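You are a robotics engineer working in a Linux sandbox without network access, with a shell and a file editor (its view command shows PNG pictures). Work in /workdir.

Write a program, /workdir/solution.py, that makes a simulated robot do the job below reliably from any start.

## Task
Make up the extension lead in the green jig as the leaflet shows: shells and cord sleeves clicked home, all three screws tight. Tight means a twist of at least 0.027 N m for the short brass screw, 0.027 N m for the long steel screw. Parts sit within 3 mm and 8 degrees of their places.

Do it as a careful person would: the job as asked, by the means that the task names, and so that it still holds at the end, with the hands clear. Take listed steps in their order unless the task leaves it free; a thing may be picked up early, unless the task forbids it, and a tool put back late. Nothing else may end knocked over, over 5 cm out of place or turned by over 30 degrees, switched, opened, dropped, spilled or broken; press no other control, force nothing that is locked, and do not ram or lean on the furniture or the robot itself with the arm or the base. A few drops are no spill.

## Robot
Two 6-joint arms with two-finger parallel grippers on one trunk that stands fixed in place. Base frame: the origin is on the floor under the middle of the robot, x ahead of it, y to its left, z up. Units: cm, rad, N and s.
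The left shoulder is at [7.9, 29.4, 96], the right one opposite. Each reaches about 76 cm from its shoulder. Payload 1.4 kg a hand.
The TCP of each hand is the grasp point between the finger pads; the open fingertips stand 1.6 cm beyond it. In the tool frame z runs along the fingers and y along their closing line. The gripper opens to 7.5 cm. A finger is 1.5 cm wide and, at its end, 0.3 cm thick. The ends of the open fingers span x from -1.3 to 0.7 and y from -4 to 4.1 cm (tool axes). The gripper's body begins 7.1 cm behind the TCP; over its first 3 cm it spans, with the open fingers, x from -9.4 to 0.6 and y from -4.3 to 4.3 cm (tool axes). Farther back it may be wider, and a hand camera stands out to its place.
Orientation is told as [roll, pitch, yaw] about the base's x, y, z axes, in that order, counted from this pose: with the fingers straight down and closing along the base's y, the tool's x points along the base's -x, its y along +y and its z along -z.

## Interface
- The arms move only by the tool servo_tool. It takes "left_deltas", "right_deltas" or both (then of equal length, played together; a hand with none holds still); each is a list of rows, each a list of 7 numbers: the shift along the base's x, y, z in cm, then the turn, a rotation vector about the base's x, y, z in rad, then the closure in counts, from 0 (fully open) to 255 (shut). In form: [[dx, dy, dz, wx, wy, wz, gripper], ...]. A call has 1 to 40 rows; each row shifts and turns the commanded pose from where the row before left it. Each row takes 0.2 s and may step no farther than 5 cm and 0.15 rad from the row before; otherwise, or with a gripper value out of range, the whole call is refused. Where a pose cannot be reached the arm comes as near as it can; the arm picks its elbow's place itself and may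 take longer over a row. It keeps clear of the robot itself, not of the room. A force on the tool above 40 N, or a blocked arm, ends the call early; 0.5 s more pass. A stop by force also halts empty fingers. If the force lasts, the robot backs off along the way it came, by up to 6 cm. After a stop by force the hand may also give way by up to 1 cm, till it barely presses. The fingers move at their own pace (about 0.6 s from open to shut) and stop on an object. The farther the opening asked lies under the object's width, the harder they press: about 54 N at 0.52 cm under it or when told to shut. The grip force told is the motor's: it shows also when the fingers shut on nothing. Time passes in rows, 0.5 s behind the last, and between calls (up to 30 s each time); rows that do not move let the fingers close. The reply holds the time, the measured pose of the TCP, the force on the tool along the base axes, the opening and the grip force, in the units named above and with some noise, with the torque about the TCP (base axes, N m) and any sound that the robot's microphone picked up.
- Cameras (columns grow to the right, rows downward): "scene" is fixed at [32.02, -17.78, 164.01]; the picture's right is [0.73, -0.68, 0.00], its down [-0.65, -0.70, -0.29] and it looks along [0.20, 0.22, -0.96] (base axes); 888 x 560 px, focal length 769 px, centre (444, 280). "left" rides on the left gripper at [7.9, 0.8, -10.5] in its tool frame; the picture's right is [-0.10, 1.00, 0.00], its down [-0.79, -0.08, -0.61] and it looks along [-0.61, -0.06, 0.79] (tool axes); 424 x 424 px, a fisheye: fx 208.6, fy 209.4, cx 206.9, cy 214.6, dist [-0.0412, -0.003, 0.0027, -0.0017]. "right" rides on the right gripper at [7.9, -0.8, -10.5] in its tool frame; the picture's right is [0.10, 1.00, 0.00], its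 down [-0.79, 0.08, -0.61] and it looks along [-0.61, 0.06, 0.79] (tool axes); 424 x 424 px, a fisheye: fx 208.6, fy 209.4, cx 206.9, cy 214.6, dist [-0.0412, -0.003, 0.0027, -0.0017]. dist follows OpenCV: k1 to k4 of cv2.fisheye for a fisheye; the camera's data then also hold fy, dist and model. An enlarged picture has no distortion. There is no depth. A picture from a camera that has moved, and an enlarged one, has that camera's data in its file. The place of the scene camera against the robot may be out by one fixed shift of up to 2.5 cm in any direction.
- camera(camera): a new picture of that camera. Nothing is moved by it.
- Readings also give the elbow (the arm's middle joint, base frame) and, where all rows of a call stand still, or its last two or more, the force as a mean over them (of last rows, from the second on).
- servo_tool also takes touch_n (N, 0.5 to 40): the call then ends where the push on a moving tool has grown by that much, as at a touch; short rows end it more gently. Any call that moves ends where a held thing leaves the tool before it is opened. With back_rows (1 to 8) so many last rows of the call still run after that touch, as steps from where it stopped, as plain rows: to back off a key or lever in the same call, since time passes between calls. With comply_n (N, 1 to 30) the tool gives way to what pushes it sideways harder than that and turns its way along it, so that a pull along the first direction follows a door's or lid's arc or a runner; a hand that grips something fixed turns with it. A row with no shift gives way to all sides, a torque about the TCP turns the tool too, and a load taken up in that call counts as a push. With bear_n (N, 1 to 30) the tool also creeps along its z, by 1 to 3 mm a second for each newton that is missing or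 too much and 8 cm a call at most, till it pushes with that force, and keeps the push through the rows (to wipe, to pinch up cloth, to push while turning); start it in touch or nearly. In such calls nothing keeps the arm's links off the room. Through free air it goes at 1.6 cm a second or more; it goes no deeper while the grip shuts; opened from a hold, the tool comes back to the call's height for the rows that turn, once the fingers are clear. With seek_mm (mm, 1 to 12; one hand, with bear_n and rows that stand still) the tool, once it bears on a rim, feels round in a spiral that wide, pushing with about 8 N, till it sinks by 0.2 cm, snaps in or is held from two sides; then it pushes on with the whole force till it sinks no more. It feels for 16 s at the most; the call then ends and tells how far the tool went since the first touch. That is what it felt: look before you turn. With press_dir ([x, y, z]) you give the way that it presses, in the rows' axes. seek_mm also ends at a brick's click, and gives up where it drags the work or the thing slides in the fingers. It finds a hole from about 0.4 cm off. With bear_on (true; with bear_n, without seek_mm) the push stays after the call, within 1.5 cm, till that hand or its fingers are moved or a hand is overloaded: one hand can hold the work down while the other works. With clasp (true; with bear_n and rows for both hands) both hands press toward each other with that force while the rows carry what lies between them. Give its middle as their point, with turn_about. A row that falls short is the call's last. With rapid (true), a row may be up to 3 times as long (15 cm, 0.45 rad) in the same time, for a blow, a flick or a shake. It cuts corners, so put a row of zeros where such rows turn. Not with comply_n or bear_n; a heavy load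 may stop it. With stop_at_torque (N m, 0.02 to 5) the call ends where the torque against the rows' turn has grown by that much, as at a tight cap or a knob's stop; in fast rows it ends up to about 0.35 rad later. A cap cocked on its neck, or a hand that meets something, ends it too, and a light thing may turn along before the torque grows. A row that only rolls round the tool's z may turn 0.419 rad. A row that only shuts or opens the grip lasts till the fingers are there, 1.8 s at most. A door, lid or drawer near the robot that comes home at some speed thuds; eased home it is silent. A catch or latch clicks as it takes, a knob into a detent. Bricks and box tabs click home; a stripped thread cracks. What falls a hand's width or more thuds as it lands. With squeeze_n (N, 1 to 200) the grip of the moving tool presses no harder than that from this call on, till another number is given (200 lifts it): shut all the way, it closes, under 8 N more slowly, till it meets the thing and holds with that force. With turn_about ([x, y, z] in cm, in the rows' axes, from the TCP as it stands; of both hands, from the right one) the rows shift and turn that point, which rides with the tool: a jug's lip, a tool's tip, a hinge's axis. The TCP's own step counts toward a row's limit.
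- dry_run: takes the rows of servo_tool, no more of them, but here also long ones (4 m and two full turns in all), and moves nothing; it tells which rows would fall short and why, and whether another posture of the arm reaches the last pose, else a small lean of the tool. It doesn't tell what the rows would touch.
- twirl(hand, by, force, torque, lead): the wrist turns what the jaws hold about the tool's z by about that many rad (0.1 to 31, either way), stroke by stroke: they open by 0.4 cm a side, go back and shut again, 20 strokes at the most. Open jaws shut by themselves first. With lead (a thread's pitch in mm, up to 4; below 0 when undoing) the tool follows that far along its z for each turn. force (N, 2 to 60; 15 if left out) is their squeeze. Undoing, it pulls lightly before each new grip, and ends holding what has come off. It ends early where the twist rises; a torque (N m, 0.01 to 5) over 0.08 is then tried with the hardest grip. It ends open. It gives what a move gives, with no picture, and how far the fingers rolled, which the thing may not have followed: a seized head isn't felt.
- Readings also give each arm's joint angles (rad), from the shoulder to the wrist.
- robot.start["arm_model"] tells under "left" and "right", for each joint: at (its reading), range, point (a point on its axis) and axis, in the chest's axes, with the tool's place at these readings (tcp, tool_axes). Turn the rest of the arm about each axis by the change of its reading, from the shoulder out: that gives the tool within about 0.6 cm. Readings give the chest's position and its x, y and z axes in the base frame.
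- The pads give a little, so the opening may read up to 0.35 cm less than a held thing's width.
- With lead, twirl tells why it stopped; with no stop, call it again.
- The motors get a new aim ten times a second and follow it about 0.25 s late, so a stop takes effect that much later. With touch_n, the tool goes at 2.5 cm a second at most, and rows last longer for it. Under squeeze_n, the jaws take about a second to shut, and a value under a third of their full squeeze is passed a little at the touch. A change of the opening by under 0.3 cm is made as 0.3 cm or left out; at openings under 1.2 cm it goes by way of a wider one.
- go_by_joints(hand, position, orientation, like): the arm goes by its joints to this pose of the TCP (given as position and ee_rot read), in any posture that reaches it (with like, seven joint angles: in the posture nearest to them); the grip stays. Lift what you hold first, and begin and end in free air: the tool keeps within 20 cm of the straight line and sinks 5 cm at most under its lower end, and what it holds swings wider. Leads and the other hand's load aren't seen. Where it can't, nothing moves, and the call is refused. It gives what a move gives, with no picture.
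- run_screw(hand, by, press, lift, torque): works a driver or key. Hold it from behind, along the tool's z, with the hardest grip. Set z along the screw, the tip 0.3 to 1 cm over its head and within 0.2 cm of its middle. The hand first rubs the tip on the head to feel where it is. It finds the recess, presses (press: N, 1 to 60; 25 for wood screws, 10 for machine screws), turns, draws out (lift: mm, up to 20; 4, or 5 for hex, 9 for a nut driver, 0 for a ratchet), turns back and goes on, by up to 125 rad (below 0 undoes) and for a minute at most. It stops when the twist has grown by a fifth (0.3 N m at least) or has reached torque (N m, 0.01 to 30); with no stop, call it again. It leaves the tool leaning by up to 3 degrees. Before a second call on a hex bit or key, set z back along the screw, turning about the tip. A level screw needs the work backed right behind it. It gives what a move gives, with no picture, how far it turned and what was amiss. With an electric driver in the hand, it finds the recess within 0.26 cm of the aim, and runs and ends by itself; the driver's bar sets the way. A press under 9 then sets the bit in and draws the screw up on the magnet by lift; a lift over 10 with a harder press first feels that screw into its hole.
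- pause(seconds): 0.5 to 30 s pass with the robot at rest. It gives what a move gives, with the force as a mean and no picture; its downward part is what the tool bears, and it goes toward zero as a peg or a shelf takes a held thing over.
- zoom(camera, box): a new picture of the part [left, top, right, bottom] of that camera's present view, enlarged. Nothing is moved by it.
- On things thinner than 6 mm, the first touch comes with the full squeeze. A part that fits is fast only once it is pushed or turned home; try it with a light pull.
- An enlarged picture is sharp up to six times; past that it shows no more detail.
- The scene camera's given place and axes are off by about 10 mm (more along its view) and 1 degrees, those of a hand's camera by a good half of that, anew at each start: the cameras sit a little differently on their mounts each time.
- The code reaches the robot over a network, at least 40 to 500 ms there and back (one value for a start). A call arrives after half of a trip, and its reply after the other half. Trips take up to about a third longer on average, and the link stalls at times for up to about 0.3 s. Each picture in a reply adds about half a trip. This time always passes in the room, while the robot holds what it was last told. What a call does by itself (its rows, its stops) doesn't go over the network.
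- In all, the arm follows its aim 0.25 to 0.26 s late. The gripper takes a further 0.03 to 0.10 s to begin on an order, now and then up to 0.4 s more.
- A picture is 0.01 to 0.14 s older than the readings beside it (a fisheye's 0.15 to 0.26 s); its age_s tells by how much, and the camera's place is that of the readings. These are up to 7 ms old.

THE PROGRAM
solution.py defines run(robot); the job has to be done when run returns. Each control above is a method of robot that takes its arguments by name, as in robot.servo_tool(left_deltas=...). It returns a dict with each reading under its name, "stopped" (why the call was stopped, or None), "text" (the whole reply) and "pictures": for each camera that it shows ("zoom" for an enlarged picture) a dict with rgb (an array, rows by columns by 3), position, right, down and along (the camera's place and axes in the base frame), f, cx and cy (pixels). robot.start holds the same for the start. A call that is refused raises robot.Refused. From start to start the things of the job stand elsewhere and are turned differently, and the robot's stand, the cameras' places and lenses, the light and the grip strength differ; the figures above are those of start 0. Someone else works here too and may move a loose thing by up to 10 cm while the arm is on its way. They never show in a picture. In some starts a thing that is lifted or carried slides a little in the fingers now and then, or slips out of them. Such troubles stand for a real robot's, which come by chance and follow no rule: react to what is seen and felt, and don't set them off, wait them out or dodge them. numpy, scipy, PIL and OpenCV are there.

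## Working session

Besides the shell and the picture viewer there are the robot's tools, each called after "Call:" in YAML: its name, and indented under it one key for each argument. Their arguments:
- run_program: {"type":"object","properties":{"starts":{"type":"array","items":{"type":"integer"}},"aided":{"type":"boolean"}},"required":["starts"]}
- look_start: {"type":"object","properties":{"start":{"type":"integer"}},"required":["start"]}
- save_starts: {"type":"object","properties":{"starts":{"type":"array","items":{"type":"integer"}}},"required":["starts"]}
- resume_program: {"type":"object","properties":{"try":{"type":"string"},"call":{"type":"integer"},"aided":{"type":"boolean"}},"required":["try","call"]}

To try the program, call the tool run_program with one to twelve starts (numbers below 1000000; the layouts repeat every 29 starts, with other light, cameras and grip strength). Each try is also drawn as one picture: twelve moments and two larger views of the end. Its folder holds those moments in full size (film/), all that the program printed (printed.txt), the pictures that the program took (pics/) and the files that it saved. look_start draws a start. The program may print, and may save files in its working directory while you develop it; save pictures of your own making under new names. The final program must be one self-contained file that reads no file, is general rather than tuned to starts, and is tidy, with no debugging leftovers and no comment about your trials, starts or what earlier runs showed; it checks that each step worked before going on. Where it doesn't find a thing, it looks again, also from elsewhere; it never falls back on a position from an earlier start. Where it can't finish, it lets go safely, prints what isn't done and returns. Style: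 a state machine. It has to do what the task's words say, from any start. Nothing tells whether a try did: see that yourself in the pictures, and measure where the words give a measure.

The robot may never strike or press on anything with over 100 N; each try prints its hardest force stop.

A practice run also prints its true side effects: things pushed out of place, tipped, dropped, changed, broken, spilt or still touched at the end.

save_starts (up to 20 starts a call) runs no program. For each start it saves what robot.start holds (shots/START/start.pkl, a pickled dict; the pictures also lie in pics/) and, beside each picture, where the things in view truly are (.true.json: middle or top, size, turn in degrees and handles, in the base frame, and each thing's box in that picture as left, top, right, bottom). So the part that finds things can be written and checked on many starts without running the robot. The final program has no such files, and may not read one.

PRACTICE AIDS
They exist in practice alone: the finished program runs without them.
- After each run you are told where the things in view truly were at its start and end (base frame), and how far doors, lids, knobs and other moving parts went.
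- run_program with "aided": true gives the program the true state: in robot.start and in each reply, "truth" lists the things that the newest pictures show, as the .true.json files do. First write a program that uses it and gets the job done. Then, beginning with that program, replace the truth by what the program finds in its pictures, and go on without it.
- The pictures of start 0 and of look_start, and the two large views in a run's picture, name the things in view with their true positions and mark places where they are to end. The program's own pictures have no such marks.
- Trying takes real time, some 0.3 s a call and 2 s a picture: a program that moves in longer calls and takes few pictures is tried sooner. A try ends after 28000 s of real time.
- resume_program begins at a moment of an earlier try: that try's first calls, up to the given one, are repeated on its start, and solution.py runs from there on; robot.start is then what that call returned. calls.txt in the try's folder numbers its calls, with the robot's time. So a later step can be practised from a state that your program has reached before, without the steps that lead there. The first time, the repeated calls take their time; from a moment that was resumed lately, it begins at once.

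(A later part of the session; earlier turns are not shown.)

```bash
cd /workdir/src; cat handling.py passing.py
```

```text
from search import *

# ---------------------------------------------------------------- taking parts up and putting them down

HOVER = 2.2
PICK_DROPS = (0, 0.04, 0.08)


class Lost(Stuck):
    """A part is not where it was thought to be."""


class Hold:
    """An arm with a grip on a part: the hand's pose, how far it stays too high, the opening to come and go with, the cost."""

    def __init__(self, arm, grip, T, drop, opening, cost):
        self.arm, self.grip, self.T, self.drop, self.opening, self.cost = arm, grip, T, drop, opening, cost


def sideways(T):
    return T[2, 2] > -0.39


def way_out(T):
    """Upward, but along the faces of the fingers; backward for a hand that comes from the side."""
    return -T[:3, 2] if sideways(T) else unit(UP - T[2, 1] * T[:3, 1])


def backed(T, distance):
    return shift(*distance * way_out(T)) @ T


def strain(arm, *poses):
    """A cost for coming near the arm's limits at these poses; infinite beyond them."""
    cost = 0.0
    for T in poses:
        q = arm.joints_for(T)
        if slack(q) < 0.04 or q[2] < 0.42:
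            return np.inf
        cost = max(cost, 0.4 / np.sin(min(q[2] - FORE_BEND, 1.5)) - 0.4 + 3 * max(0, 0.12 - slack(q)))
    return cost


class Handling(Finder):
    def hold(self, arm, part, P, grip, drops=(0,)):
        """The Hold for this grip on the part if it were at P (or so little above it), or None."""
        if grip.T[:3, 2] @ P[2, :3] > -0.4 or strain(arm, P @ grip.T, raised(P @ grip.T, HOVER)) == np.inf:
            return None
        things = self.obstacles(part)
        for drop in drops:
            T = raised(P @ grip.T, drop)
            if gap(arm.solids(T, grip.width), things, 0.1) < 0.05:
                continue
            beside = things + [Body(raised(P, drop), part.solid)]
            rooms = []
            for margin in (0.55, 0.35, 0.22):
                room = 0.25
                for height in (0.2, 0.9, 1.8):
                    room = room > 0.04 and gap(arm.solids(backed(T, height), grip.width + 2 * margin), beside, room)
                if room > 0.04 and gap(arm.solids(T, grip.width + 2 * margin)[:2], beside, 0.1) > 0.02:
                    rooms.append((4 * max(0, 0.2 - room) + 0.55 - margin, margin))
                    if room >= 0.2:
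                        break
            if rooms:
                cost, margin = min(rooms)
                return Hold(arm, grip, T, drop, grip.width + 2 * margin, cost + strain(arm, T, raised(T, HOVER)) + 1.5 * drop)
        return None

    def sight(self, arms, part, radius=None, also=(), point=None, search=False):
        """Look from one or both hands at a part that should be about where it is known to be, and place it better."""
        point, radius = part.middle if point is None else point, radius or part.solid.radius + 1.5
        shots, cov = [(arm, arm.picture(point, radius)) for arm in arms], part.cov
        holder = next((arm for arm in self.arms.values() if arm.held is part), None)
        for attempt, search in enumerate((search, True)):
            fit = self.fit(shots, [part, *also], search)
            if attempt == 0 and fit.lengths(self.jig)[1] > 250 and fit.share(self.jig) < 0.28:
                fit.undo()
                self.find_jig(arms[-1])
                fit = self.fit(shots, [part, *also], search)
            if len(shots) > 1 and fit.share(None, shots[1][1]) < 0.35:
                fit.undo()
                shots = shots[:1]
                fit = self.fit(shots, [part, *also], search)
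            if fit.share() > 0.33 and fit.evidence(part) > (4 if holder is None else -1.5):
                self.accept(fit)
                return fit
            fit.undo()
            if holder is None:
                part.doubt((0.4, 0.4, 0.1, 0.03, 0.03, 0.15), pose(None, part.middle))
            else:
                part.doubt((0.3, 0.02, 0.3, 0.02, 0.2, 0.02), holder.T @ shift(0, 0, 1))
        part.cov = cov
        raise Lost("the %s is not where it was" % part.kind)

    def eyes(self, arm, part, P, T):
        """The hands that watch the part at P while this hand is at T."""
        points = apply(P, part.solid.outline[::len(part.solid.outline) // 40])
        return [arm] + [self.other(arm)] * self.post_spotter(arm, apply(P, part.solid.middle), T, points)

    def pick(self, part, hold, squeeze=25, lift=3.0):
        arm, grip = hold.arm, hold.grip
        arm.grip(hold.opening)
        self.go(arm, backed(part.world @ grip.T, HOVER))
        eyes = self.eyes(arm, part, part.world, part.world @ grip.T)
        arm.settle(backed(part.world @ grip.T, HOVER - 0.4), within=(0.25, 0.25, 0.3), angle=0.03)
        part.doubt((0.06, 0.06, 0.02, 0.01, 0.01, 0.02), pose(None, part.middle))
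        self.sight(eyes, part)
        arm.settle(backed(part.world @ grip.T, 0.8), within=(0.1, 0.1, 0.15), angle=0.02)
        self.sight(eyes, part)
        T = raised(part.world @ grip.T, hold.drop)
        touches = gap(arm.solids(raised(T, -0.12), hold.opening), self.obstacles(part), 0.1) < 0.02
        if sideways(T):
            arm.settle(T, within=0.07, angle=0.025)
        else:
            arm.lower(raised(T, -0.15 * touches))
        off = twist(inv(part.world @ grip.T) @ arm.T)
        arm.grip(0, squeeze)
        self.note("shut", off, arm.width, grip.width, arm.grip_force)
        if not -0.4 < arm.width - grip.width < 0.2:
            arm.grip(hold.opening)
            arm.glide(shift(*HOVER * way_out(arm.T)))
            raise Lost("the fingers missed the %s" % part.kind)
        part.parent, part.T, arm.held = arm.hand, inv(grip.T @ motion(off * (1, 0, 1, 0.5, 1, 0))), part
        part.doubt((0.07, 0.03, 0.07, 0.03, 0.03, 0.015), arm.T @ shift(0, 0, TIP_Z), anew=True)
        arm.rise(lift)
        if grip.width > 0.8:
            self.sight(eyes, part)

    def let_go(self, arm, opening, onto=None):
        part, arm.held = arm.held, None
        part.attach(onto)
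        arm.grip(opening)
        arm.glide(shift(*(HOVER + 0.4) * way_out(arm.T)), step=0.4)
        part.doubt((0.1, 0.1, 0.15, 0.04, 0.04, 0.04), pose(None, part.middle), anew=True)

    def put(self, hold, onto, seat, mouth):
        """Lower the held part onto its seat on another body; it begins to enter at the mouth's height above it."""
        arm = hold.arm
        part, drop = arm.held, hold.drop

        def aim(height):
            return raised(onto.world @ seat, height) @ inv(part.T)

        def point():
            return apply(part.T, np.r_[part.solid.middle[:2], part.solid.low[2]])

        self.go(arm, aim(mouth + 1.2))
        eyes = self.eyes(arm, part, raised(onto.world @ seat, mouth), aim(mouth))
        arm.settle(aim(mouth + 0.7), point(), within=(0.25, 0.25, 0.25), angle=0.03)
        self.sight(eyes, part, also=[onto])
        arm.settle(aim(mouth + 0.2), point(), within=(0.06, 0.06, 0.1))
        self.sight(eyes, part, also=[onto])
        arm.settle(aim(mouth + 0.1), point(), within=(0.05, 0.05, 0.15))
        arm.lower(aim(drop + 0.1), point())
        self.note("put", arm.miss(aim(drop), point()), arm.force)
        self.let_go(arm, hold.opening, onto)
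        part.T = seat
        self.sight(eyes, part, also=[onto])
        self.note("seat", part.kind, twist(inv(seat) @ part.T))

    def presser(self, spot, *but):
        """The arm, and its pose and fingertip's point, for pressing on a spot with shut fingers."""
        def judge(item):
            cost, arm, T, point = item
            room = gap(arm.solids(raised(T, 0.1), 0.0), self.obstacles(*but), 0.3)
            return room > 0.03 and (cost + 2 * (0.3 - room), (arm, T, point))

        options = []
        for arm, yaw, pitch in product(self.arms.values(), np.radians(np.arange(0, 360, 30)), np.radians([0, -12, 12, -24, 24])):
            R, point = rz(yaw) @ DOWN @ ry(pitch), pad_point(pitch, 0.03)
            T = pose(R, spot - R @ point)
            cost = strain(arm, T, raised(T, HOVER)) + 3 * (pitch - 0.1) ** 2
            if cost < np.inf:
                cost += 0.1 * np.abs(arm.joints_for(T) - arm.q).sum() + max(0, 0.35 - slack(arm.joints_for(T)))
                options.append((cost, (cost, arm, T, point)))
        return cheapest(options, judge)[1]

    def press(self, part, spot, forces):
        """Press straight down on a spot of a part (its own axes) with shut fingers; tells whether it clicked."""
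        arm, T, point = self.presser(apply(part.world, spot), part)
        arm.grip(0, 15)
        self.go(arm, raised(T, 1.6))
        self.sight([arm], part)
        T = shift(*apply(part.world, spot) - apply(T, point)) @ T
        arm.settle(raised(T, 0.7), point, within=(0.1, 0.1, 0.3), angle=0.03)
        arm.lower(raised(T, -0.1), point, 0.1)
        led, clicked = np.zeros(6), False
        for force in forces:
            step = arm.give(-force * UP, point) - led
            led += step
            arm.lead(step, 5, 2)
            self.note("press", force, arm.force, arm.miss(T, point), arm.reply["text"].split("chest axes")[-1][60:])
        arm.lead(-led, 6)
        arm.glide(shift(0, 0, HOVER + 0.8), step=0.4)
        return arm
from handling import *

# ---------------------------------------------------------------- passing a part from hand to hand

STANDOFF = 4.5


class Meeting:
    """The taking hand's grip, the part's pose in the air, the play that each hand opens by, and the cost."""

    def __init__(self, grip, P, play, cost):
        self.grip, self.P, self.play, self.cost = grip, P, play, cost


def drawn_back(T, distance):
    return T @ shift(0, 0, -distance)


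class Passing(Handling):
    def rendezvous(self, part, hands):
        """The cost and the pose of the part in the air before the robot, for two hands at given poses on it."""
        across = unit(hands["right"][:3, 2] - hands["left"][:3, 2])
        frame = np.c_[across, np.linalg.svd([across])[2][1:].T]
        frame[:, 2] *= np.linalg.det(frame)
        middle = (hands["left"][:3, 3] + hands["right"][:3, 3]) / 2
        robot = self.arms["right"].base[:3, 3]
        options = []
        for z, yaw, tilt, spin in product((10, 16), (0, -0.5, 0.5), (0, -0.5, 0.5), np.radians(np.arange(0, 360, 24))):
            R = rz(np.pi + yaw) @ ry(tilt) @ rx(spin) @ frame.T
            P, cost = pose(R, (robot[0], min(-6, robot[1] + 43), z) - R @ middle), 0.0
            for side, T in hands.items():
                T = P @ T
                q = self.arms[side].joints_for(T) if T[2, 2] < 0.1 and cost < np.inf else None
                cost += np.inf if slack(q) < 0.12 else 0.5 * (1 + T[2, 2]) ** 2 + 2 * max(0, 0.45 - slack(q)) + max(0, 1.2 - q[2])
            if cost < np.inf:
                options.append((cost, (cost, P)))

        def judge(item):
            cost, P = item
            things = self.obstacles(part)
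            poses = [(self.arms[side], drawn_back(P @ T, back)) for side, T in hands.items() for back in (0, STANDOFF)]
            if any(slack(arm.joints_for(T)) < 0.05 or gap(arm.solids(T, OPEN) + [(P, part.solid)], things, 2) < 2 for arm, T in poses):
                return None
            links = [arm.links(arm.joints_for(T)) for arm, T in poses[::2]]
            return np.linalg.norm(links[0][:, None] - links[1], axis=2).min() > 11 and (cost, P)

        return cheapest(options, judge)

    def inspect(self, arm):
        """Show the held part to the other hand's camera from the side, to learn how it lies between the fingers."""
        part, other = arm.held, self.other(arm)
        point = (apply(part.T, part.solid.middle) + (0, 0, 1)) / 2
        aim = unit(other.camera.T[:3, :3] @ (0, -0.32, 1))
        level = ry(np.arctan2(-aim[0], aim[2]))
        options = []
        for facing, spin in product((1, -1), np.radians([0, 60, 120, 180, 240, 300])):
            R = rx(facing * 1.3) @ rz(spin) @ level
            T = pose(R, point - (17 + part.solid.radius) * R @ aim - R @ other.camera.T[:3, 3])
            if gap(other.solids(T, OPEN), [Body(*pair) for pair in arm.solids(np.eye(4), loaded=True)], 2.5) >= 2.5:
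                options.append((abs(T[2, 2]), T))

        def judge(T):
            cost, P = self.rendezvous(part, {arm.side: inv(part.T), other.side: inv(part.T) @ T})
            return P is not None and (cost, (P @ inv(part.T), T))

        held, T = cheapest(options, judge)[1]
        other.grip(OPEN)
        self.go(arm, held)
        self.travel(other, other.joints_for(held @ T))
        part.doubt((0.1, 0.01, 0.1, 0.02, 0.15, 0.01), arm.T @ shift(0, 0, TIP_Z - 0.3))
        for turn in (0, 0.6):
            if turn:
                arm.follow([arm.q + (0, 0, 0, 0, 0, -turn * np.sign(arm.q[5]))])
            arm.loosen()
            self.sight([other], part, part.solid.radius + 2.2, point=apply(arm.T, point), search=True)

    def room_between(self, part, holder, held, mover, grip, play, need):
        """The room that a hand has to come to its grip on a part, or leave it, beside the hand that holds it."""
        there = [Body(*pair) for pair in holder.solids(held.T, held.width)]
        room = 0.8
        for back in (0, 1, 2.2, STANDOFF):
            solids = mover.solids(drawn_back(grip.T, back), grip.width + 2 * play)
            room = gap(solids, there, room)
            if room < need or gap(solids[:2], [Body(np.eye(4), part.solid)], 0.2) < 0.15:
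                return 0.0
        return room

    def meeting(self, part, giver, give, take, need=0.12):
        """Where the giver, with its grip, can pass the part to the other hand's grip; or None."""
        taker = self.other(giver)
        if np.linalg.norm(take.T[:3, 2] - give.T[:3, 2]) < 0.6 or np.linalg.norm((take.T - give.T)[:3] @ (0, 0, 1.1, 1)) < 1:
            return None
        rooms = []
        for play in (0.55, 0.35):
            room = self.room_between(part, giver, give, taker, take, play, need)
            rooms.append((room and min(room, self.room_between(part, taker, take, giver, give, play, need)), play))
        room, play = max(rooms, key=lambda r: r[0] + 0.3 * r[1] * (r[0] > 0))
        if room == 0:
            return None
        cost, P = self.rendezvous(part, {giver.side: give.T, taker.side: take.T})
        tips = apply(take.T, box(-0.4, 0.5, -take.width / 2 - play, take.width / 2 + play, 0, 1))
        eye = (give.T @ giver.camera.T)[:3, 3]
        blind = 1 - self.visible(eye, tips, giver.solids(give.T, give.width)[:2])
        return None if P is None else Meeting(take, P, play, 0.4 * cost + 2 * (0.8 - room) + 0.55 - play + 0.6 * blind)

    def hand_over(self, giver, give, meeting, squeeze=25):
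        part, taker, take = giver.held, self.other(giver), meeting.grip
        taker.grip(take.width + 2 * meeting.play)
        self.go(giver, meeting.P @ inv(part.T))
        self.travel(taker, taker.joints_for(drawn_back(part.world @ take.T, STANDOFF)))
        for arm in (giver, taker):
            arm.loosen()
        for back, within in ((STANDOFF, 0.5), (2.0, 0.15), (0.9, 0.08)):
            taker.settle(drawn_back(part.world @ take.T, back), within=within, angle=0.03)
            between_hands = (apply(giver.T, (0, 0, 1)) + apply(taker.T, (0, 0, 1))) / 2
            self.sight([taker, giver], part, 2.6 + back / 2 + 0.3 * part.solid.radius, point=between_hands, search=back == STANDOFF)
        taker.settle(part.world @ take.T, within=0.06, angle=0.025)
        off = twist(inv(part.world @ take.T) @ taker.T)
        taker.grip(0, squeeze)
        self.note("taken", off, taker.width, take.width, taker.grip_force)
        giver.grip(give.width + 2 * meeting.play)
        giver.held, taker.held = None, part
        part.parent, part.T = taker.hand, inv(take.T @ motion(off * (1, 0, 1, 0.5, 1, 0)))
        part.doubt((0.07, 0.03, 0.07, 0.04, 0.06, 0.015), taker.T @ shift(0, 0, TIP_Z), anew=True)
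        giver.glide(shift(*-STANDOFF * giver.T[:3, 2]), step=0.4)
```

```bash
cd /workdir/src; cat plan.py driving.py detect.py; cat ../exp.py
```

```text
from passing import *

# ---------------------------------------------------------------- choosing grips and ways

MAP_CORNER, MAP_CELL = np.array([-60.0, -22.0]), 0.2
PASS_COST, STAGE_COST = 0.8, 1.6


class Goal:
    """Where a kind of part belongs on another body.

    It begins to enter at the mouth's height above its seat, and may be let go by up to the drop above it.
    """

    def __init__(self, kind, onto, seats, mouth, drop):
        self.kind, self.onto, self.seats, self.mouth = kind, onto, seats, mouth
        self.drops = np.arange(0, drop + 0.01, 0.1)


def reach(arm, P, grip):
    """What a grip on a part at P costs at the least."""
    return np.inf if grip.T[:3, 2] @ P[2, :3] > -0.4 else strain(arm, P @ grip.T, raised(P @ grip.T, HOVER))


class Planner(Passing):
    def heights(self, *but):
        """A function that tells the height of the highest known thing at each point."""
        grid = np.full((220, 500), TABLE_Z, np.float32)
        pieces = [apply(b.world, piece) for b in self.obstacles(self.room, *but) for piece in b.solid.pieces]
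        for corners in sorted(pieces, key=lambda c: c[:, 2].max()):
            outline = cv2.convexHull(np.round((corners[:, :2] - MAP_CORNER) / MAP_CELL).astype(np.int32))
            cv2.fillConvexPoly(grid, outline, float(corners[:, 2].max()))

        def height(points):
            cells = np.clip(np.round((np.asarray(points)[..., :2] - MAP_CORNER) / MAP_CELL).astype(int), 0, (499, 219))
            return grid[cells[..., 1], cells[..., 0]]
        return height

    def stages(self, part, R):
        """Poses, each with a cost, in which the part could lie, resting like that, free and level on the board or the jig."""
        height, rest = self.heights(part), lying(part.kind, R)
        half = apply(rest, part.solid.corners).max(0)[:2]
        grid = np.array(list(product(*(np.linspace(-1, 1, int(4 * h) + 8) for h in half), [0])))
        spots = np.array(list(product(np.arange(-29, 4.1, 0.5), np.arange(-9, 6.1, 0.5), [0])))
        spots[:, 2] = height(spots)
        spots = spots[(np.abs(spots[:, 2]) < 0.1) | (np.abs(spots[:, 2] - JIG_SEAT) < 0.1)]

        def levels(size, yaw):
            return height(spots[:, None] + (grid * np.r_[size, 0]) @ rz(yaw).T) - spots[:, 2:]

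        poses = []
        for yaw in np.radians(np.arange(0, 180, 30)):
            around = [levels(half + margin, yaw) for margin in (0.3, 0.7, 1.1, 1.5)]
            room = sum((level.max(1) < 0.05) * (0.5 + 0.5 * (level.min(1) > -0.05)) for level in around)
            room *= np.abs(levels(np.maximum(0.7 * half, np.minimum(half + 0.6, 1.2)), yaw)).max(1) < 0.05
            cost, taken = 0.3 * (4 - room) + 0.2 * (spots[:, 2] < 1), []
            for k in np.argsort(cost)[:np.count_nonzero(room)]:
                if room[k] and len(taken) < 5 and all(np.linalg.norm(spots[k] - spot) > 6 for spot in taken):
                    taken.append(spots[k])
                    poses += [(cost[k], pose(rz(yaw + turn), spots[k]) @ rest) for turn in (0, np.pi)]
        return poses


class Route:
    """Finds the cheapest way for a part to its goal: with one grip, from hand to hand, or by laying it down between."""

    def __init__(self, cell, part, goal):
        self.cell, self.part, self.goal = cell, part, goal
        self.pairs = list(product(cell.arms.values(), GRIPS[part.kind]))
        self.finish, self.passing, self.least, self.stages = map(cache, (self.finish, self.passing, self.least, self.stages))

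    def least(self, arm, grip):
        return min(reach(arm, self.goal.onto.world @ seat, grip) for seat in self.goal.seats)

    def bound(self, arm, grip):
        return min(self.least(arm, grip), PASS_COST + 0.5)

    def finish(self, arm, grip):
        """The cost, and the Hold and the seat, for seating the part with this grip."""
        def judge(seat):
            hold = self.cell.hold(arm, self.part, self.goal.onto.world @ seat, grip, self.goal.drops)
            return hold and (hold.cost, (hold, seat))

        return cheapest([(reach(arm, self.goal.onto.world @ seat, grip), seat) for seat in self.goal.seats], judge)

    def passing(self, giver, give, need=0.4):
        """The cost and the Meeting for passing the part to a grip with which the other hand can seat it."""
        taker = self.cell.other(giver)

        def judge(item):
            grip, S = item
            cost = PASS_COST + grip.cost + self.finish(taker, grip)[0]
            meeting = cost < np.inf and self.cell.meeting(self.part, giver, give, Grip(S @ grip.T, grip.width), need)
            return meeting and (cost + meeting.cost, meeting)

        options = [(PASS_COST + 0.5 + grip.cost + self.least(taker, grip) + 0.5 * abs((S @ grip.T)[:3, 2] @ give.T[:3, 2]), (grip, S))
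                   for grip, S in product(GRIPS[self.part.kind], likenesses(self.part.kind))]
        return cheapest(options, judge)

    def onward(self, arm, grip):
        cost = self.finish(arm, grip)[0]
        return cost if cost < PASS_COST + 1 else min(cost, self.passing(arm, grip)[0])

    def taking(self, P):
        """The cost and the Hold for taking the part at P, so that it need not be laid down again."""
        def judge(pair):
            hold = self.cell.hold(pair[0], self.part, P, pair[1], PICK_DROPS)
            return hold and (hold.cost + pair[1].cost + self.onward(*pair), hold)

        options = [(grip.cost + reach(arm, P, grip), (arm, grip)) for arm, grip in self.pairs]
        return cheapest([(cost + self.bound(*pair), pair) for cost, pair in options if cost < np.inf], judge)

    def stages(self, k):
        """Places where the part could lie in its k-th way, each with a lower bound of what it costs from there."""
        found = []
        for cost, P in self.cell.stages(self.part, rests(self.part.kind)[k]):
            options = [(grip.cost + reach(arm, P, grip), (arm, grip)) for arm, grip in self.pairs if grip.cost < 1.2]
            options = [(own + self.bound(*pair), (own, pair)) for own, pair in options if own < np.inf]
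            found.append((cost, cheapest(options, lambda item: (item[0] + self.onward(*item[1]), item))[0], P))
        return found

    def laying(self, arm, grip, limit=np.inf):
        """The cost, and the Hold and the part's pose, for laying it down from this grip where it can be taken better."""
        def judge(item):
            cost, P, S = item
            hold = self.cell.hold(arm, self.part, P @ S, grip, np.arange(0, 0.7, 0.1))
            return hold and (STAGE_COST + cost + hold.cost + self.taking(P)[0], (hold, P @ S))

        options = []
        for k, R in enumerate(rests(self.part.kind)):
            S = min(likenesses(self.part.kind), key=lambda S: (R @ S[:3, :3] @ grip.T[:3, 2])[2])
            if (R @ S[:3, :3] @ grip.T[:3, 2])[2] < -0.5:
                options += [(STAGE_COST + cost + ahead + reach(arm, P @ S, grip), (cost, P, S)) for cost, ahead, P in self.stages(k)]
        return cheapest(options, judge, limit, 3)

    def first_hold(self):
        """The Hold with which to take the part where it lies, or None."""
        P = self.part.world
        cost, best = self.taking(P)
        if cost > STAGE_COST + 0.8:
            for arm in self.cell.arms.values():
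                options = sorted(((grip.cost + reach(arm, P, grip), grip) for grip in GRIPS[self.part.kind]), key=lambda o: o[0])
                holds = filter(None, (self.cell.hold(arm, self.part, P, grip, PICK_DROPS) for bound, grip in options if bound < np.inf))
                for hold in islice(holds, 3):
                    own = hold.cost + hold.grip.cost
                    cost, best = min((cost, best), (own + self.laying(arm, hold.grip, cost - own)[0], hold), key=lambda o: o[0])
        self.cell.note("route", self.part.kind, cost)
        return best

    def next_step(self, arm, grip):
        """What to do with the part in this grip: ("seat", (Hold, seat)), ("pass", Meeting), ("lay", (Hold, pose)) or None."""
        steps = [("seat", *self.finish(arm, grip))]
        if steps[0][1] > PASS_COST + 1.5:
            steps.append(("pass", *self.passing(arm, grip, 0.15)))
            steps.append(("lay", *self.laying(arm, grip, min(step[1] for step in steps) - 0.7)))
        name, cost, how = min(steps, key=lambda step: step[1])
        self.cell.note("step", name, cost)
        return (name, how) if cost < np.inf else None
from plan import *

# ---------------------------------------------------------------- the screwdriver

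SWING, PITCH, THREAD_TURNS, MOST_STROKES = 1.95, 0.05, 6, 26
BLADE_PRESS, TWIST_FELT = 4.0, 0.12
EASY_ELBOW, MOST_LEAN = 0.8, 0.1


class Driving(Planner):
    def driver_hold(self, P):
        """The left hand's Hold on the screwdriver if it stood at P, or None."""
        arm, things = self.arms["left"], [b for b in self.obstacles() if b.solid is not SOLIDS["screwdriver"]]

        def judge(item):
            cost, grip = item
            room = min(gap(arm.solids(T, 4.0), things, 1) for T in (P @ grip.T, backed(P @ grip.T, HOVER)))
            return room > 0.2 and (cost + 1 - room, Hold(arm, grip, P @ grip.T, 0.1, 4.0, cost))

        options = []
        for S in spins(120):
            grip = Grip(S @ FETCHING_GRIP.T, FETCHING_GRIP.width)
            poses = [P @ grip.T, raised(P @ grip.T, 6), backed(P @ grip.T, HOVER)]
            cost = strain(arm, *poses) - 3 * min(slack(arm.joints_for(T)) for T in poses)
            options.append((cost, (cost, grip)))
        return cheapest(options, judge)[1]

    def pass_driver(self, giver):
        """Pass the screwdriver between the fetching hand and the working hand."""
        driver = giver.held
        own, take = (FETCHING_GRIP, WORKING_GRIP) if giver.side == "left" else (WORKING_GRIP, FETCHING_GRIP)
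        driver.T = driver.T @ min(spins(120), key=lambda S: np.abs(driver.T @ S @ own.T - np.eye(4)).sum())
        give = Grip(inv(driver.T), own.width)
        meetings = [self.meeting(driver, giver, give, Grip(pose(rz(np.pi + turn)) @ take.T, take.width), 0.2) for turn in (0, 0.2, -0.2)]
        if not any(meetings):
            raise Stuck("the screwdriver cannot be passed as it is held")
        self.hand_over(giver, give, min(filter(None, meetings), key=lambda meeting: meeting.cost), 200 if take is WORKING_GRIP else 25)

    def over_screw(self, point, lean):
        """The working hand's posture with the blade at the point, leaning toward the shoulder; or None."""
        arm = self.arms["right"]
        outward = unit((point - apply(arm.base, (6, -30, 0))) * (1, 1, 0))
        T = pose(rot(lean * np.cross(outward, UP)), point) @ WORKING_GRIP.T
        q = arm.joints_for(T)
        return None if q is None else np.r_[q[:5], SWING]

    def lean_for(self, point):
        """The least lean at which the working arm is easy over the point; infinite if there is none."""
        for lean in np.arange(0, 0.3, 0.01):
            q = self.over_screw(point + UP, lean)
            if q is not None and q[2] > EASY_ELBOW:
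                return lean
        return np.inf

    def land_blade(self, eyes, screw, axis):
        """Set the blade on the screw's head and bear on it; tells by how much the joints are led on."""
        arm = self.arms["right"]
        driver = arm.held

        def aim(height):
            return pose(rot(np.cross(arm.T[:3, 2], axis)), screw.world[:3, 3] + height * UP) @ pose(None, -driver.world[:3, 3]) @ arm.T

        arm.settle(aim(0.45), driver.T[:3, 3], within=(0.12, 0.12, 0.2), angle=0.025)
        self.sight(eyes, driver, 3.5, [screw.parent], screw.world[:3, 3] + UP)
        arm.settle(aim(0.25), driver.T[:3, 3], within=(0.06, 0.06, 0.15), angle=0.025, tries=5)
        arm.lower(aim(-0.08), driver.T[:3, 3], 0.05, 0.2)
        led = arm.give(-BLADE_PRESS * UP, driver.T[:3, 3])
        arm.lead(led, 4, 1)
        return led

    def twist_felt(self):
        """Turn on in short steps; tells whether the screw stands firm against the blade."""
        arm = self.arms["right"]
        for _ in range(8):
            before = arm.q[5]
            arm.roll(-0.03, rest=2)
            self.note("twist", arm.q[5] - before, arm.torque[2], np.degrees(inverse("right", arm.command)[5] - arm.q[5]))
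            if arm.torque[2] > TWIST_FELT:
                return True
        return False

    def tighten(self, screw, lean=None):
        """Run the screw down stroke by stroke till it stands firm."""
        arm, start = self.arms["right"], screw.T
        point = screw.world[:3, 3]
        q = self.over_screw(point + 1.2 * UP, min(self.lean_for(point), MOST_LEAN) if lean is None else lean)
        if slack(q) < 0:
            raise Stuck("the screw is out of reach")
        self.go(arm, arm.pose_at(q))
        sweep = [arm.pose_at(np.r_[q[:5], roll]) for roll in np.linspace(-SWING, SWING, 9)]
        eyes = [arm] + [self.other(arm)] * self.post_spotter(arm, point, sweep[-1], sweep=sweep)
        self.sight(eyes, arm.held, 8, [screw.parent], point + 4 * UP, search=True)
        turns, axis, firm = 0.0, sweep[-1][:3, 2], False
        for _ in range(MOST_STROKES):
            led = self.land_blade(eyes, screw, axis)
            off = arm.held.world[:3, 3] - screw.world[:3, 3]
            self.note("landed", off, arm.force)
            if np.linalg.norm(off[:2]) < 0.2:
                before = arm.q[5]
                stopped = arm.roll(-SWING - before, 0.14 if turns < THREAD_TURNS - 1.5 else 0.07, stop_at_torque=0.1)
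                turns += (before - arm.q[5]) / (2 * np.pi)
                screw.T = raised(start, -PITCH * min(turns, THREAD_TURNS))
                self.note("stroke", turns, arm.q[5], arm.held.world[:3, 3] - screw.world[:3, 3], arm.force, arm.torque)
                if stopped:
                    arm.lead(led, 4, 1)
                    firm = self.twist_felt()
                    arm.roll(0.02)
            arm.lead(-led, 3, 0)
            arm.rise(0.8, arm.held.T[:3, 3])
            self.jog_jig(0.03)
            if firm:
                return True
            arm.roll(SWING - arm.q[5], stop_at_torque=0.1)
        return False
from cell import *

# ---------------------------------------------------------------- finding loose parts in a picture


def silhouette(shot, pieces, grow=0):
    mask = np.zeros(shot.rgb.shape[:2], np.uint8)
    back = inv(shot.camera.world)
    for corners in pieces:
        if apply(back, corners)[:, 2].min() > 1:
            cv2.fillConvexPoly(mask, cv2.convexHull(np.round(shot.project(corners) * 4).astype(np.int32)), 1, shift=2)
    return cv2.dilate(mask, cv2.getStructuringElement(cv2.MORPH_ELLIPSE, (2 * grow + 1,) * 2))


def placed(*bodies):
    return [apply(body.world, piece) for body in bodies for piece in body.solid.pieces]


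def bins(normals):
    return np.round(np.arctan2(normals[:, 1], normals[:, 0]) / np.pi * 8).astype(int) % 8


def strange_edges(shot, outlined, covered):
    """At half size, for each of eight directions: the edges of the picture that no known thing accounts for."""
    gx, gy = (cv2.Sobel(shot.image, cv2.CV_32F, *d, ksize=3) / 8 for d in ((1, 0), (0, 1)))
    xx, xy, yy = (cv2.GaussianBlur((a * b).sum(2), (0, 0), 1.0) for a, b in ((gx, gx), (gx, gy), (gy, gy)))
    total = xx + yy + 2 * EDGE_CONTRAST ** 2
    known = np.zeros((8, *total.shape), np.uint8)
    for body in outlined:
        e = Edges(shot, body, outlined + covered, 3000)
        u, v = np.round(e.pixels).astype(int).T
        for k in (-1, 0, 1):
            known[(bins(e.normals) + k) % 8, v, u] = 1
    hidden, maps = silhouette(shot, placed(*covered), 4), []
    for k, angle in enumerate(np.arange(8) * np.pi / 4):
        match = np.maximum((xx - yy) * np.cos(angle) + 2 * xy * np.sin(angle), 0) / total
        match = np.where(cv2.dilate(known[k], np.ones((7, 7), np.uint8)) | hidden, 0.03, match ** 2).astype(np.float32)
        maps.append(np.sqrt(cv2.GaussianBlur(match, (0, 0), 2.0)[::2, ::2]))
    return np.array(maps)


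def template(shot, solid, T, count=70):
    """Some of the solid's edge points in the picture, about its middle's: offsets, direction bins and weights."""
    eye = apply(inv(T), shot.camera.world[:3, 3])
    index = solid.facing(eye)
    index = index[np.linspace(0, len(index) - 1, min(len(index), 2 * count)).astype(int)]
    index = index[~solid.hides(eye, solid.points[index])]
    points = apply(T, solid.points[index])
    pixels = shot.project(points)
    t = shot.project(points + 0.01 * solid.tangents[index] @ T[:3, :3].T) - pixels
    weights = np.linalg.norm(t, axis=1) * solid.weights[index]
    ray = eye - solid.points[index]
    weights *= np.where(((ray * solid.n1[index]).sum(1) > 0) == ((ray * solid.n2[index]).sum(1) > 0), 0.4, 1)
    return pixels - shot.project(apply(T, solid.middle)), bins(np.c_[-t[:, 1], t[:, 0]]), weights / weights.sum()


def matches(shot, maps, kind, tile, span, count):
    """The best few (score, pixel of the middle, rotation) for a kind of part within a span (cm) of the tile's middle."""
    solid, pad = SOLIDS[kind], 110
    corners = shot.project(tile + box(-span, span, -span, span, 0, 0)) / 2
    low, high = (np.clip(c, 0, maps.shape[1]).astype(int) for c in (corners.min(0), corners.max(0)))
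    maps = np.pad(maps, ((0, 0), (pad, pad), (pad, pad)), constant_values=0.15)
    turn = np.pi if kind in ("rail", "cream upper shell") else 2 * np.pi
    steps = int(turn * solid.radius / 0.33)
    best, which, tried = np.zeros((high - low)[::-1], np.float32), np.zeros((high - low)[::-1], int), []
    if not best.size:
        return []
    for R, yaw in product(RESTS[kind], np.arange(steps) * turn / steps):
        offsets, directions, weights = template(shot, solid, pose(rz(yaw), tile) @ lying(kind, R))
        score = np.zeros_like(best)
        for (u, v), k, w in zip(np.clip(np.round(offsets / 2), -pad, pad).astype(int) + low + pad, directions, weights):
            cv2.scaleAdd(maps[k, v:v + best.shape[0], u:u + best.shape[1]], w, score, score)
        which[score > best] = len(tried)
        np.maximum(best, score, out=best)
        tried.append(rz(yaw) @ R)
    peaks = np.argwhere(best >= cv2.dilate(best, np.ones((13, 13), np.uint8)))
    peaks = sorted(map(tuple, peaks), key=lambda p: -best[p])[:count]
    return [(float(best[p]), 2.0 * (low + p[::-1]), tried[which[p]]) for p in peaks]
from dev import *
def startup(cell,fingers=True):
    L,R=cell.arms['left'],cell.arms['right']
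    R.follow([PARKED]); cell.register(L); L.follow([PARKED]); cell.register(R)
    P={k:Part(k,T) for k,T in HOMES.items()}; cell.parts+=P.values(); cell.P=P
    for p in P.values(): p.doubt((.05,.05,.03,.01,.01,.01))
    cell.learn_arm(R,[(0,0,0),(12,0,0),(-12,-3,0),(0,0,0)]); cell.learn_arm(L,[(-14,-3,0),(-26,-3,0),(-4,-3,0),(-20,-4,0)])
    for arm in (L,R): log(tw(inv(arm.base)),np.degrees(arm.errors[:6]))
    if fingers:
        for arm in (L,R): cell.calibrate_fingers(arm)
def gdesc(h): 
    T=h.T; return '%s tilt=%s x=%s open=%.2f cost=%.2f gT=%s'%(h.arm.side,np.degrees(np.arcsin(T[2,:2])).round(0),T[:2,0].round(1),h.opening,h.cost,h.grip.T[:3,3].round(2))
def do(cell,part,goal,squeeze=15):
    for k in range(8):
        arm=next((a for a in cell.arms.values() if a.held is part),None); t=time.time()
        if arm is None:
            route=Route(cell,part,goal); hold=route.first_hold(); log('plan %.1fs'%(time.time()-t),gdesc(hold),hold.grip.width)
            cell.pick(part,hold,squeeze); arm,want=hold.arm,hold.grip
        else:
            name,how=route.next_step(arm,grip); log('step %.1fs'%(time.time()-t))
            if name=='seat': log(gdesc(how[0])); cell.put(how[0],goal.onto,how[1],goal.mouth); return
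            if name=='lay': log(gdesc(how[0]),tw(how[1])); cell.put(how[0],cell.board,how[1],0.6); continue
            cell.hand_over(arm,grip,how,squeeze); arm,want=cell.other(arm),how.grip
        if want.width<.8: cell.inspect(arm)
        grip=Grip(inv(part.T),want.width); log('in hand',tw(inv(want.T)@grip.T))
def resume(robot,run,name):
    cell=resume0(robot,run,name); cell.__class__=TOP; return cell
TOP=Driving
def resume0(robot,run,name):
    return load(robot,glob.glob('/workdir/runs/*'+run+'*')[-1]+'/cp_%s.pkl'%name)
def views(cell,arm,point,radius,n=3,dist=15,free=(),rays=None):
    rays=rays or []; point=np.array(point,float)
    for k in range(n):
        c,T=cell.vantage(arm,point,dist,rays)
        if T is None: break
        cell.go(arm,T); rays.append(unit(point-arm.camera.world[:3,3])); cell.look(arm,point,radius,free)
        for b in free: log(short(b),tw(b.T),np.sqrt(np.diag(b.cov)))

def goals(cell):
    P=cell.P
    return dict(cl=Goal('cream lower shell',cell.jig,[shift(0,BLOCK_Y,JIG_SEAT)],1.25,.6),wl=Goal('white lower shell',cell.jig,[shift(PLUG_X,PLUG_Y,JIG_SEAT)],1.05,.5),
      cu=Goal('cream upper shell',P['cream lower shell'],[shift(0,0,BLOCK_SEAM)],.45,.3),wu=Goal('white upper shell',P['white lower shell'],[shift(0,0,PLUG_SEAM)],.45,.3))
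def find_lying(cell,kind,xy,z,yaws):
    arm=cell.arms['left']; p=np.array([*xy,z+.2]); c,T=cell.vantage(arm,p,17); arm.grip(OPEN); cell.go(arm,T); cell.look(arm,p,9)
    shot=arm.picture(p,2.5); best=None
    for yaw in yaws:
        s=Part(kind,pose(rz(np.radians(yaw)),(*xy,z))@lying(kind,rests(kind)[0])); s.doubt((.25,.25,.02,.01,.01,.2),pose(None,s.middle)); cell.parts.append(s)
        f=cell.fit([(arm,shot)],[s],True); sh=f.evidence(s); T=s.T; f.undo(); cell.parts.remove(s)
        if best is None or sh>best[0]: best=(sh,s,T)
    s=best[1]; s.T=best[2]; s.doubt((.05,.05,.02,.01,.01,.03),pose(None,s.middle),anew=True); cell.parts.append(s); return s
def keep(shot,name): N[0]+=1; Image.fromarray(shot.rgb).save('dbg/%04d.jpg'%N[0],quality=95); log('keep #%d'%N[0],name); Pk(open(name+'.pkl','wb')).dump([(dict(rgb=shot.rgb,f=shot.f,cx=shot.c[0]+.5,cy=shot.c[1]+.5),shot.camera.world,[],[])])
def truth(name):
    t=getattr(ROB[0],'last_truth',[]); t=t if isinstance(t,list) else t.get('things',[])
    return [x for x in t if name in x.get('name','')]
```

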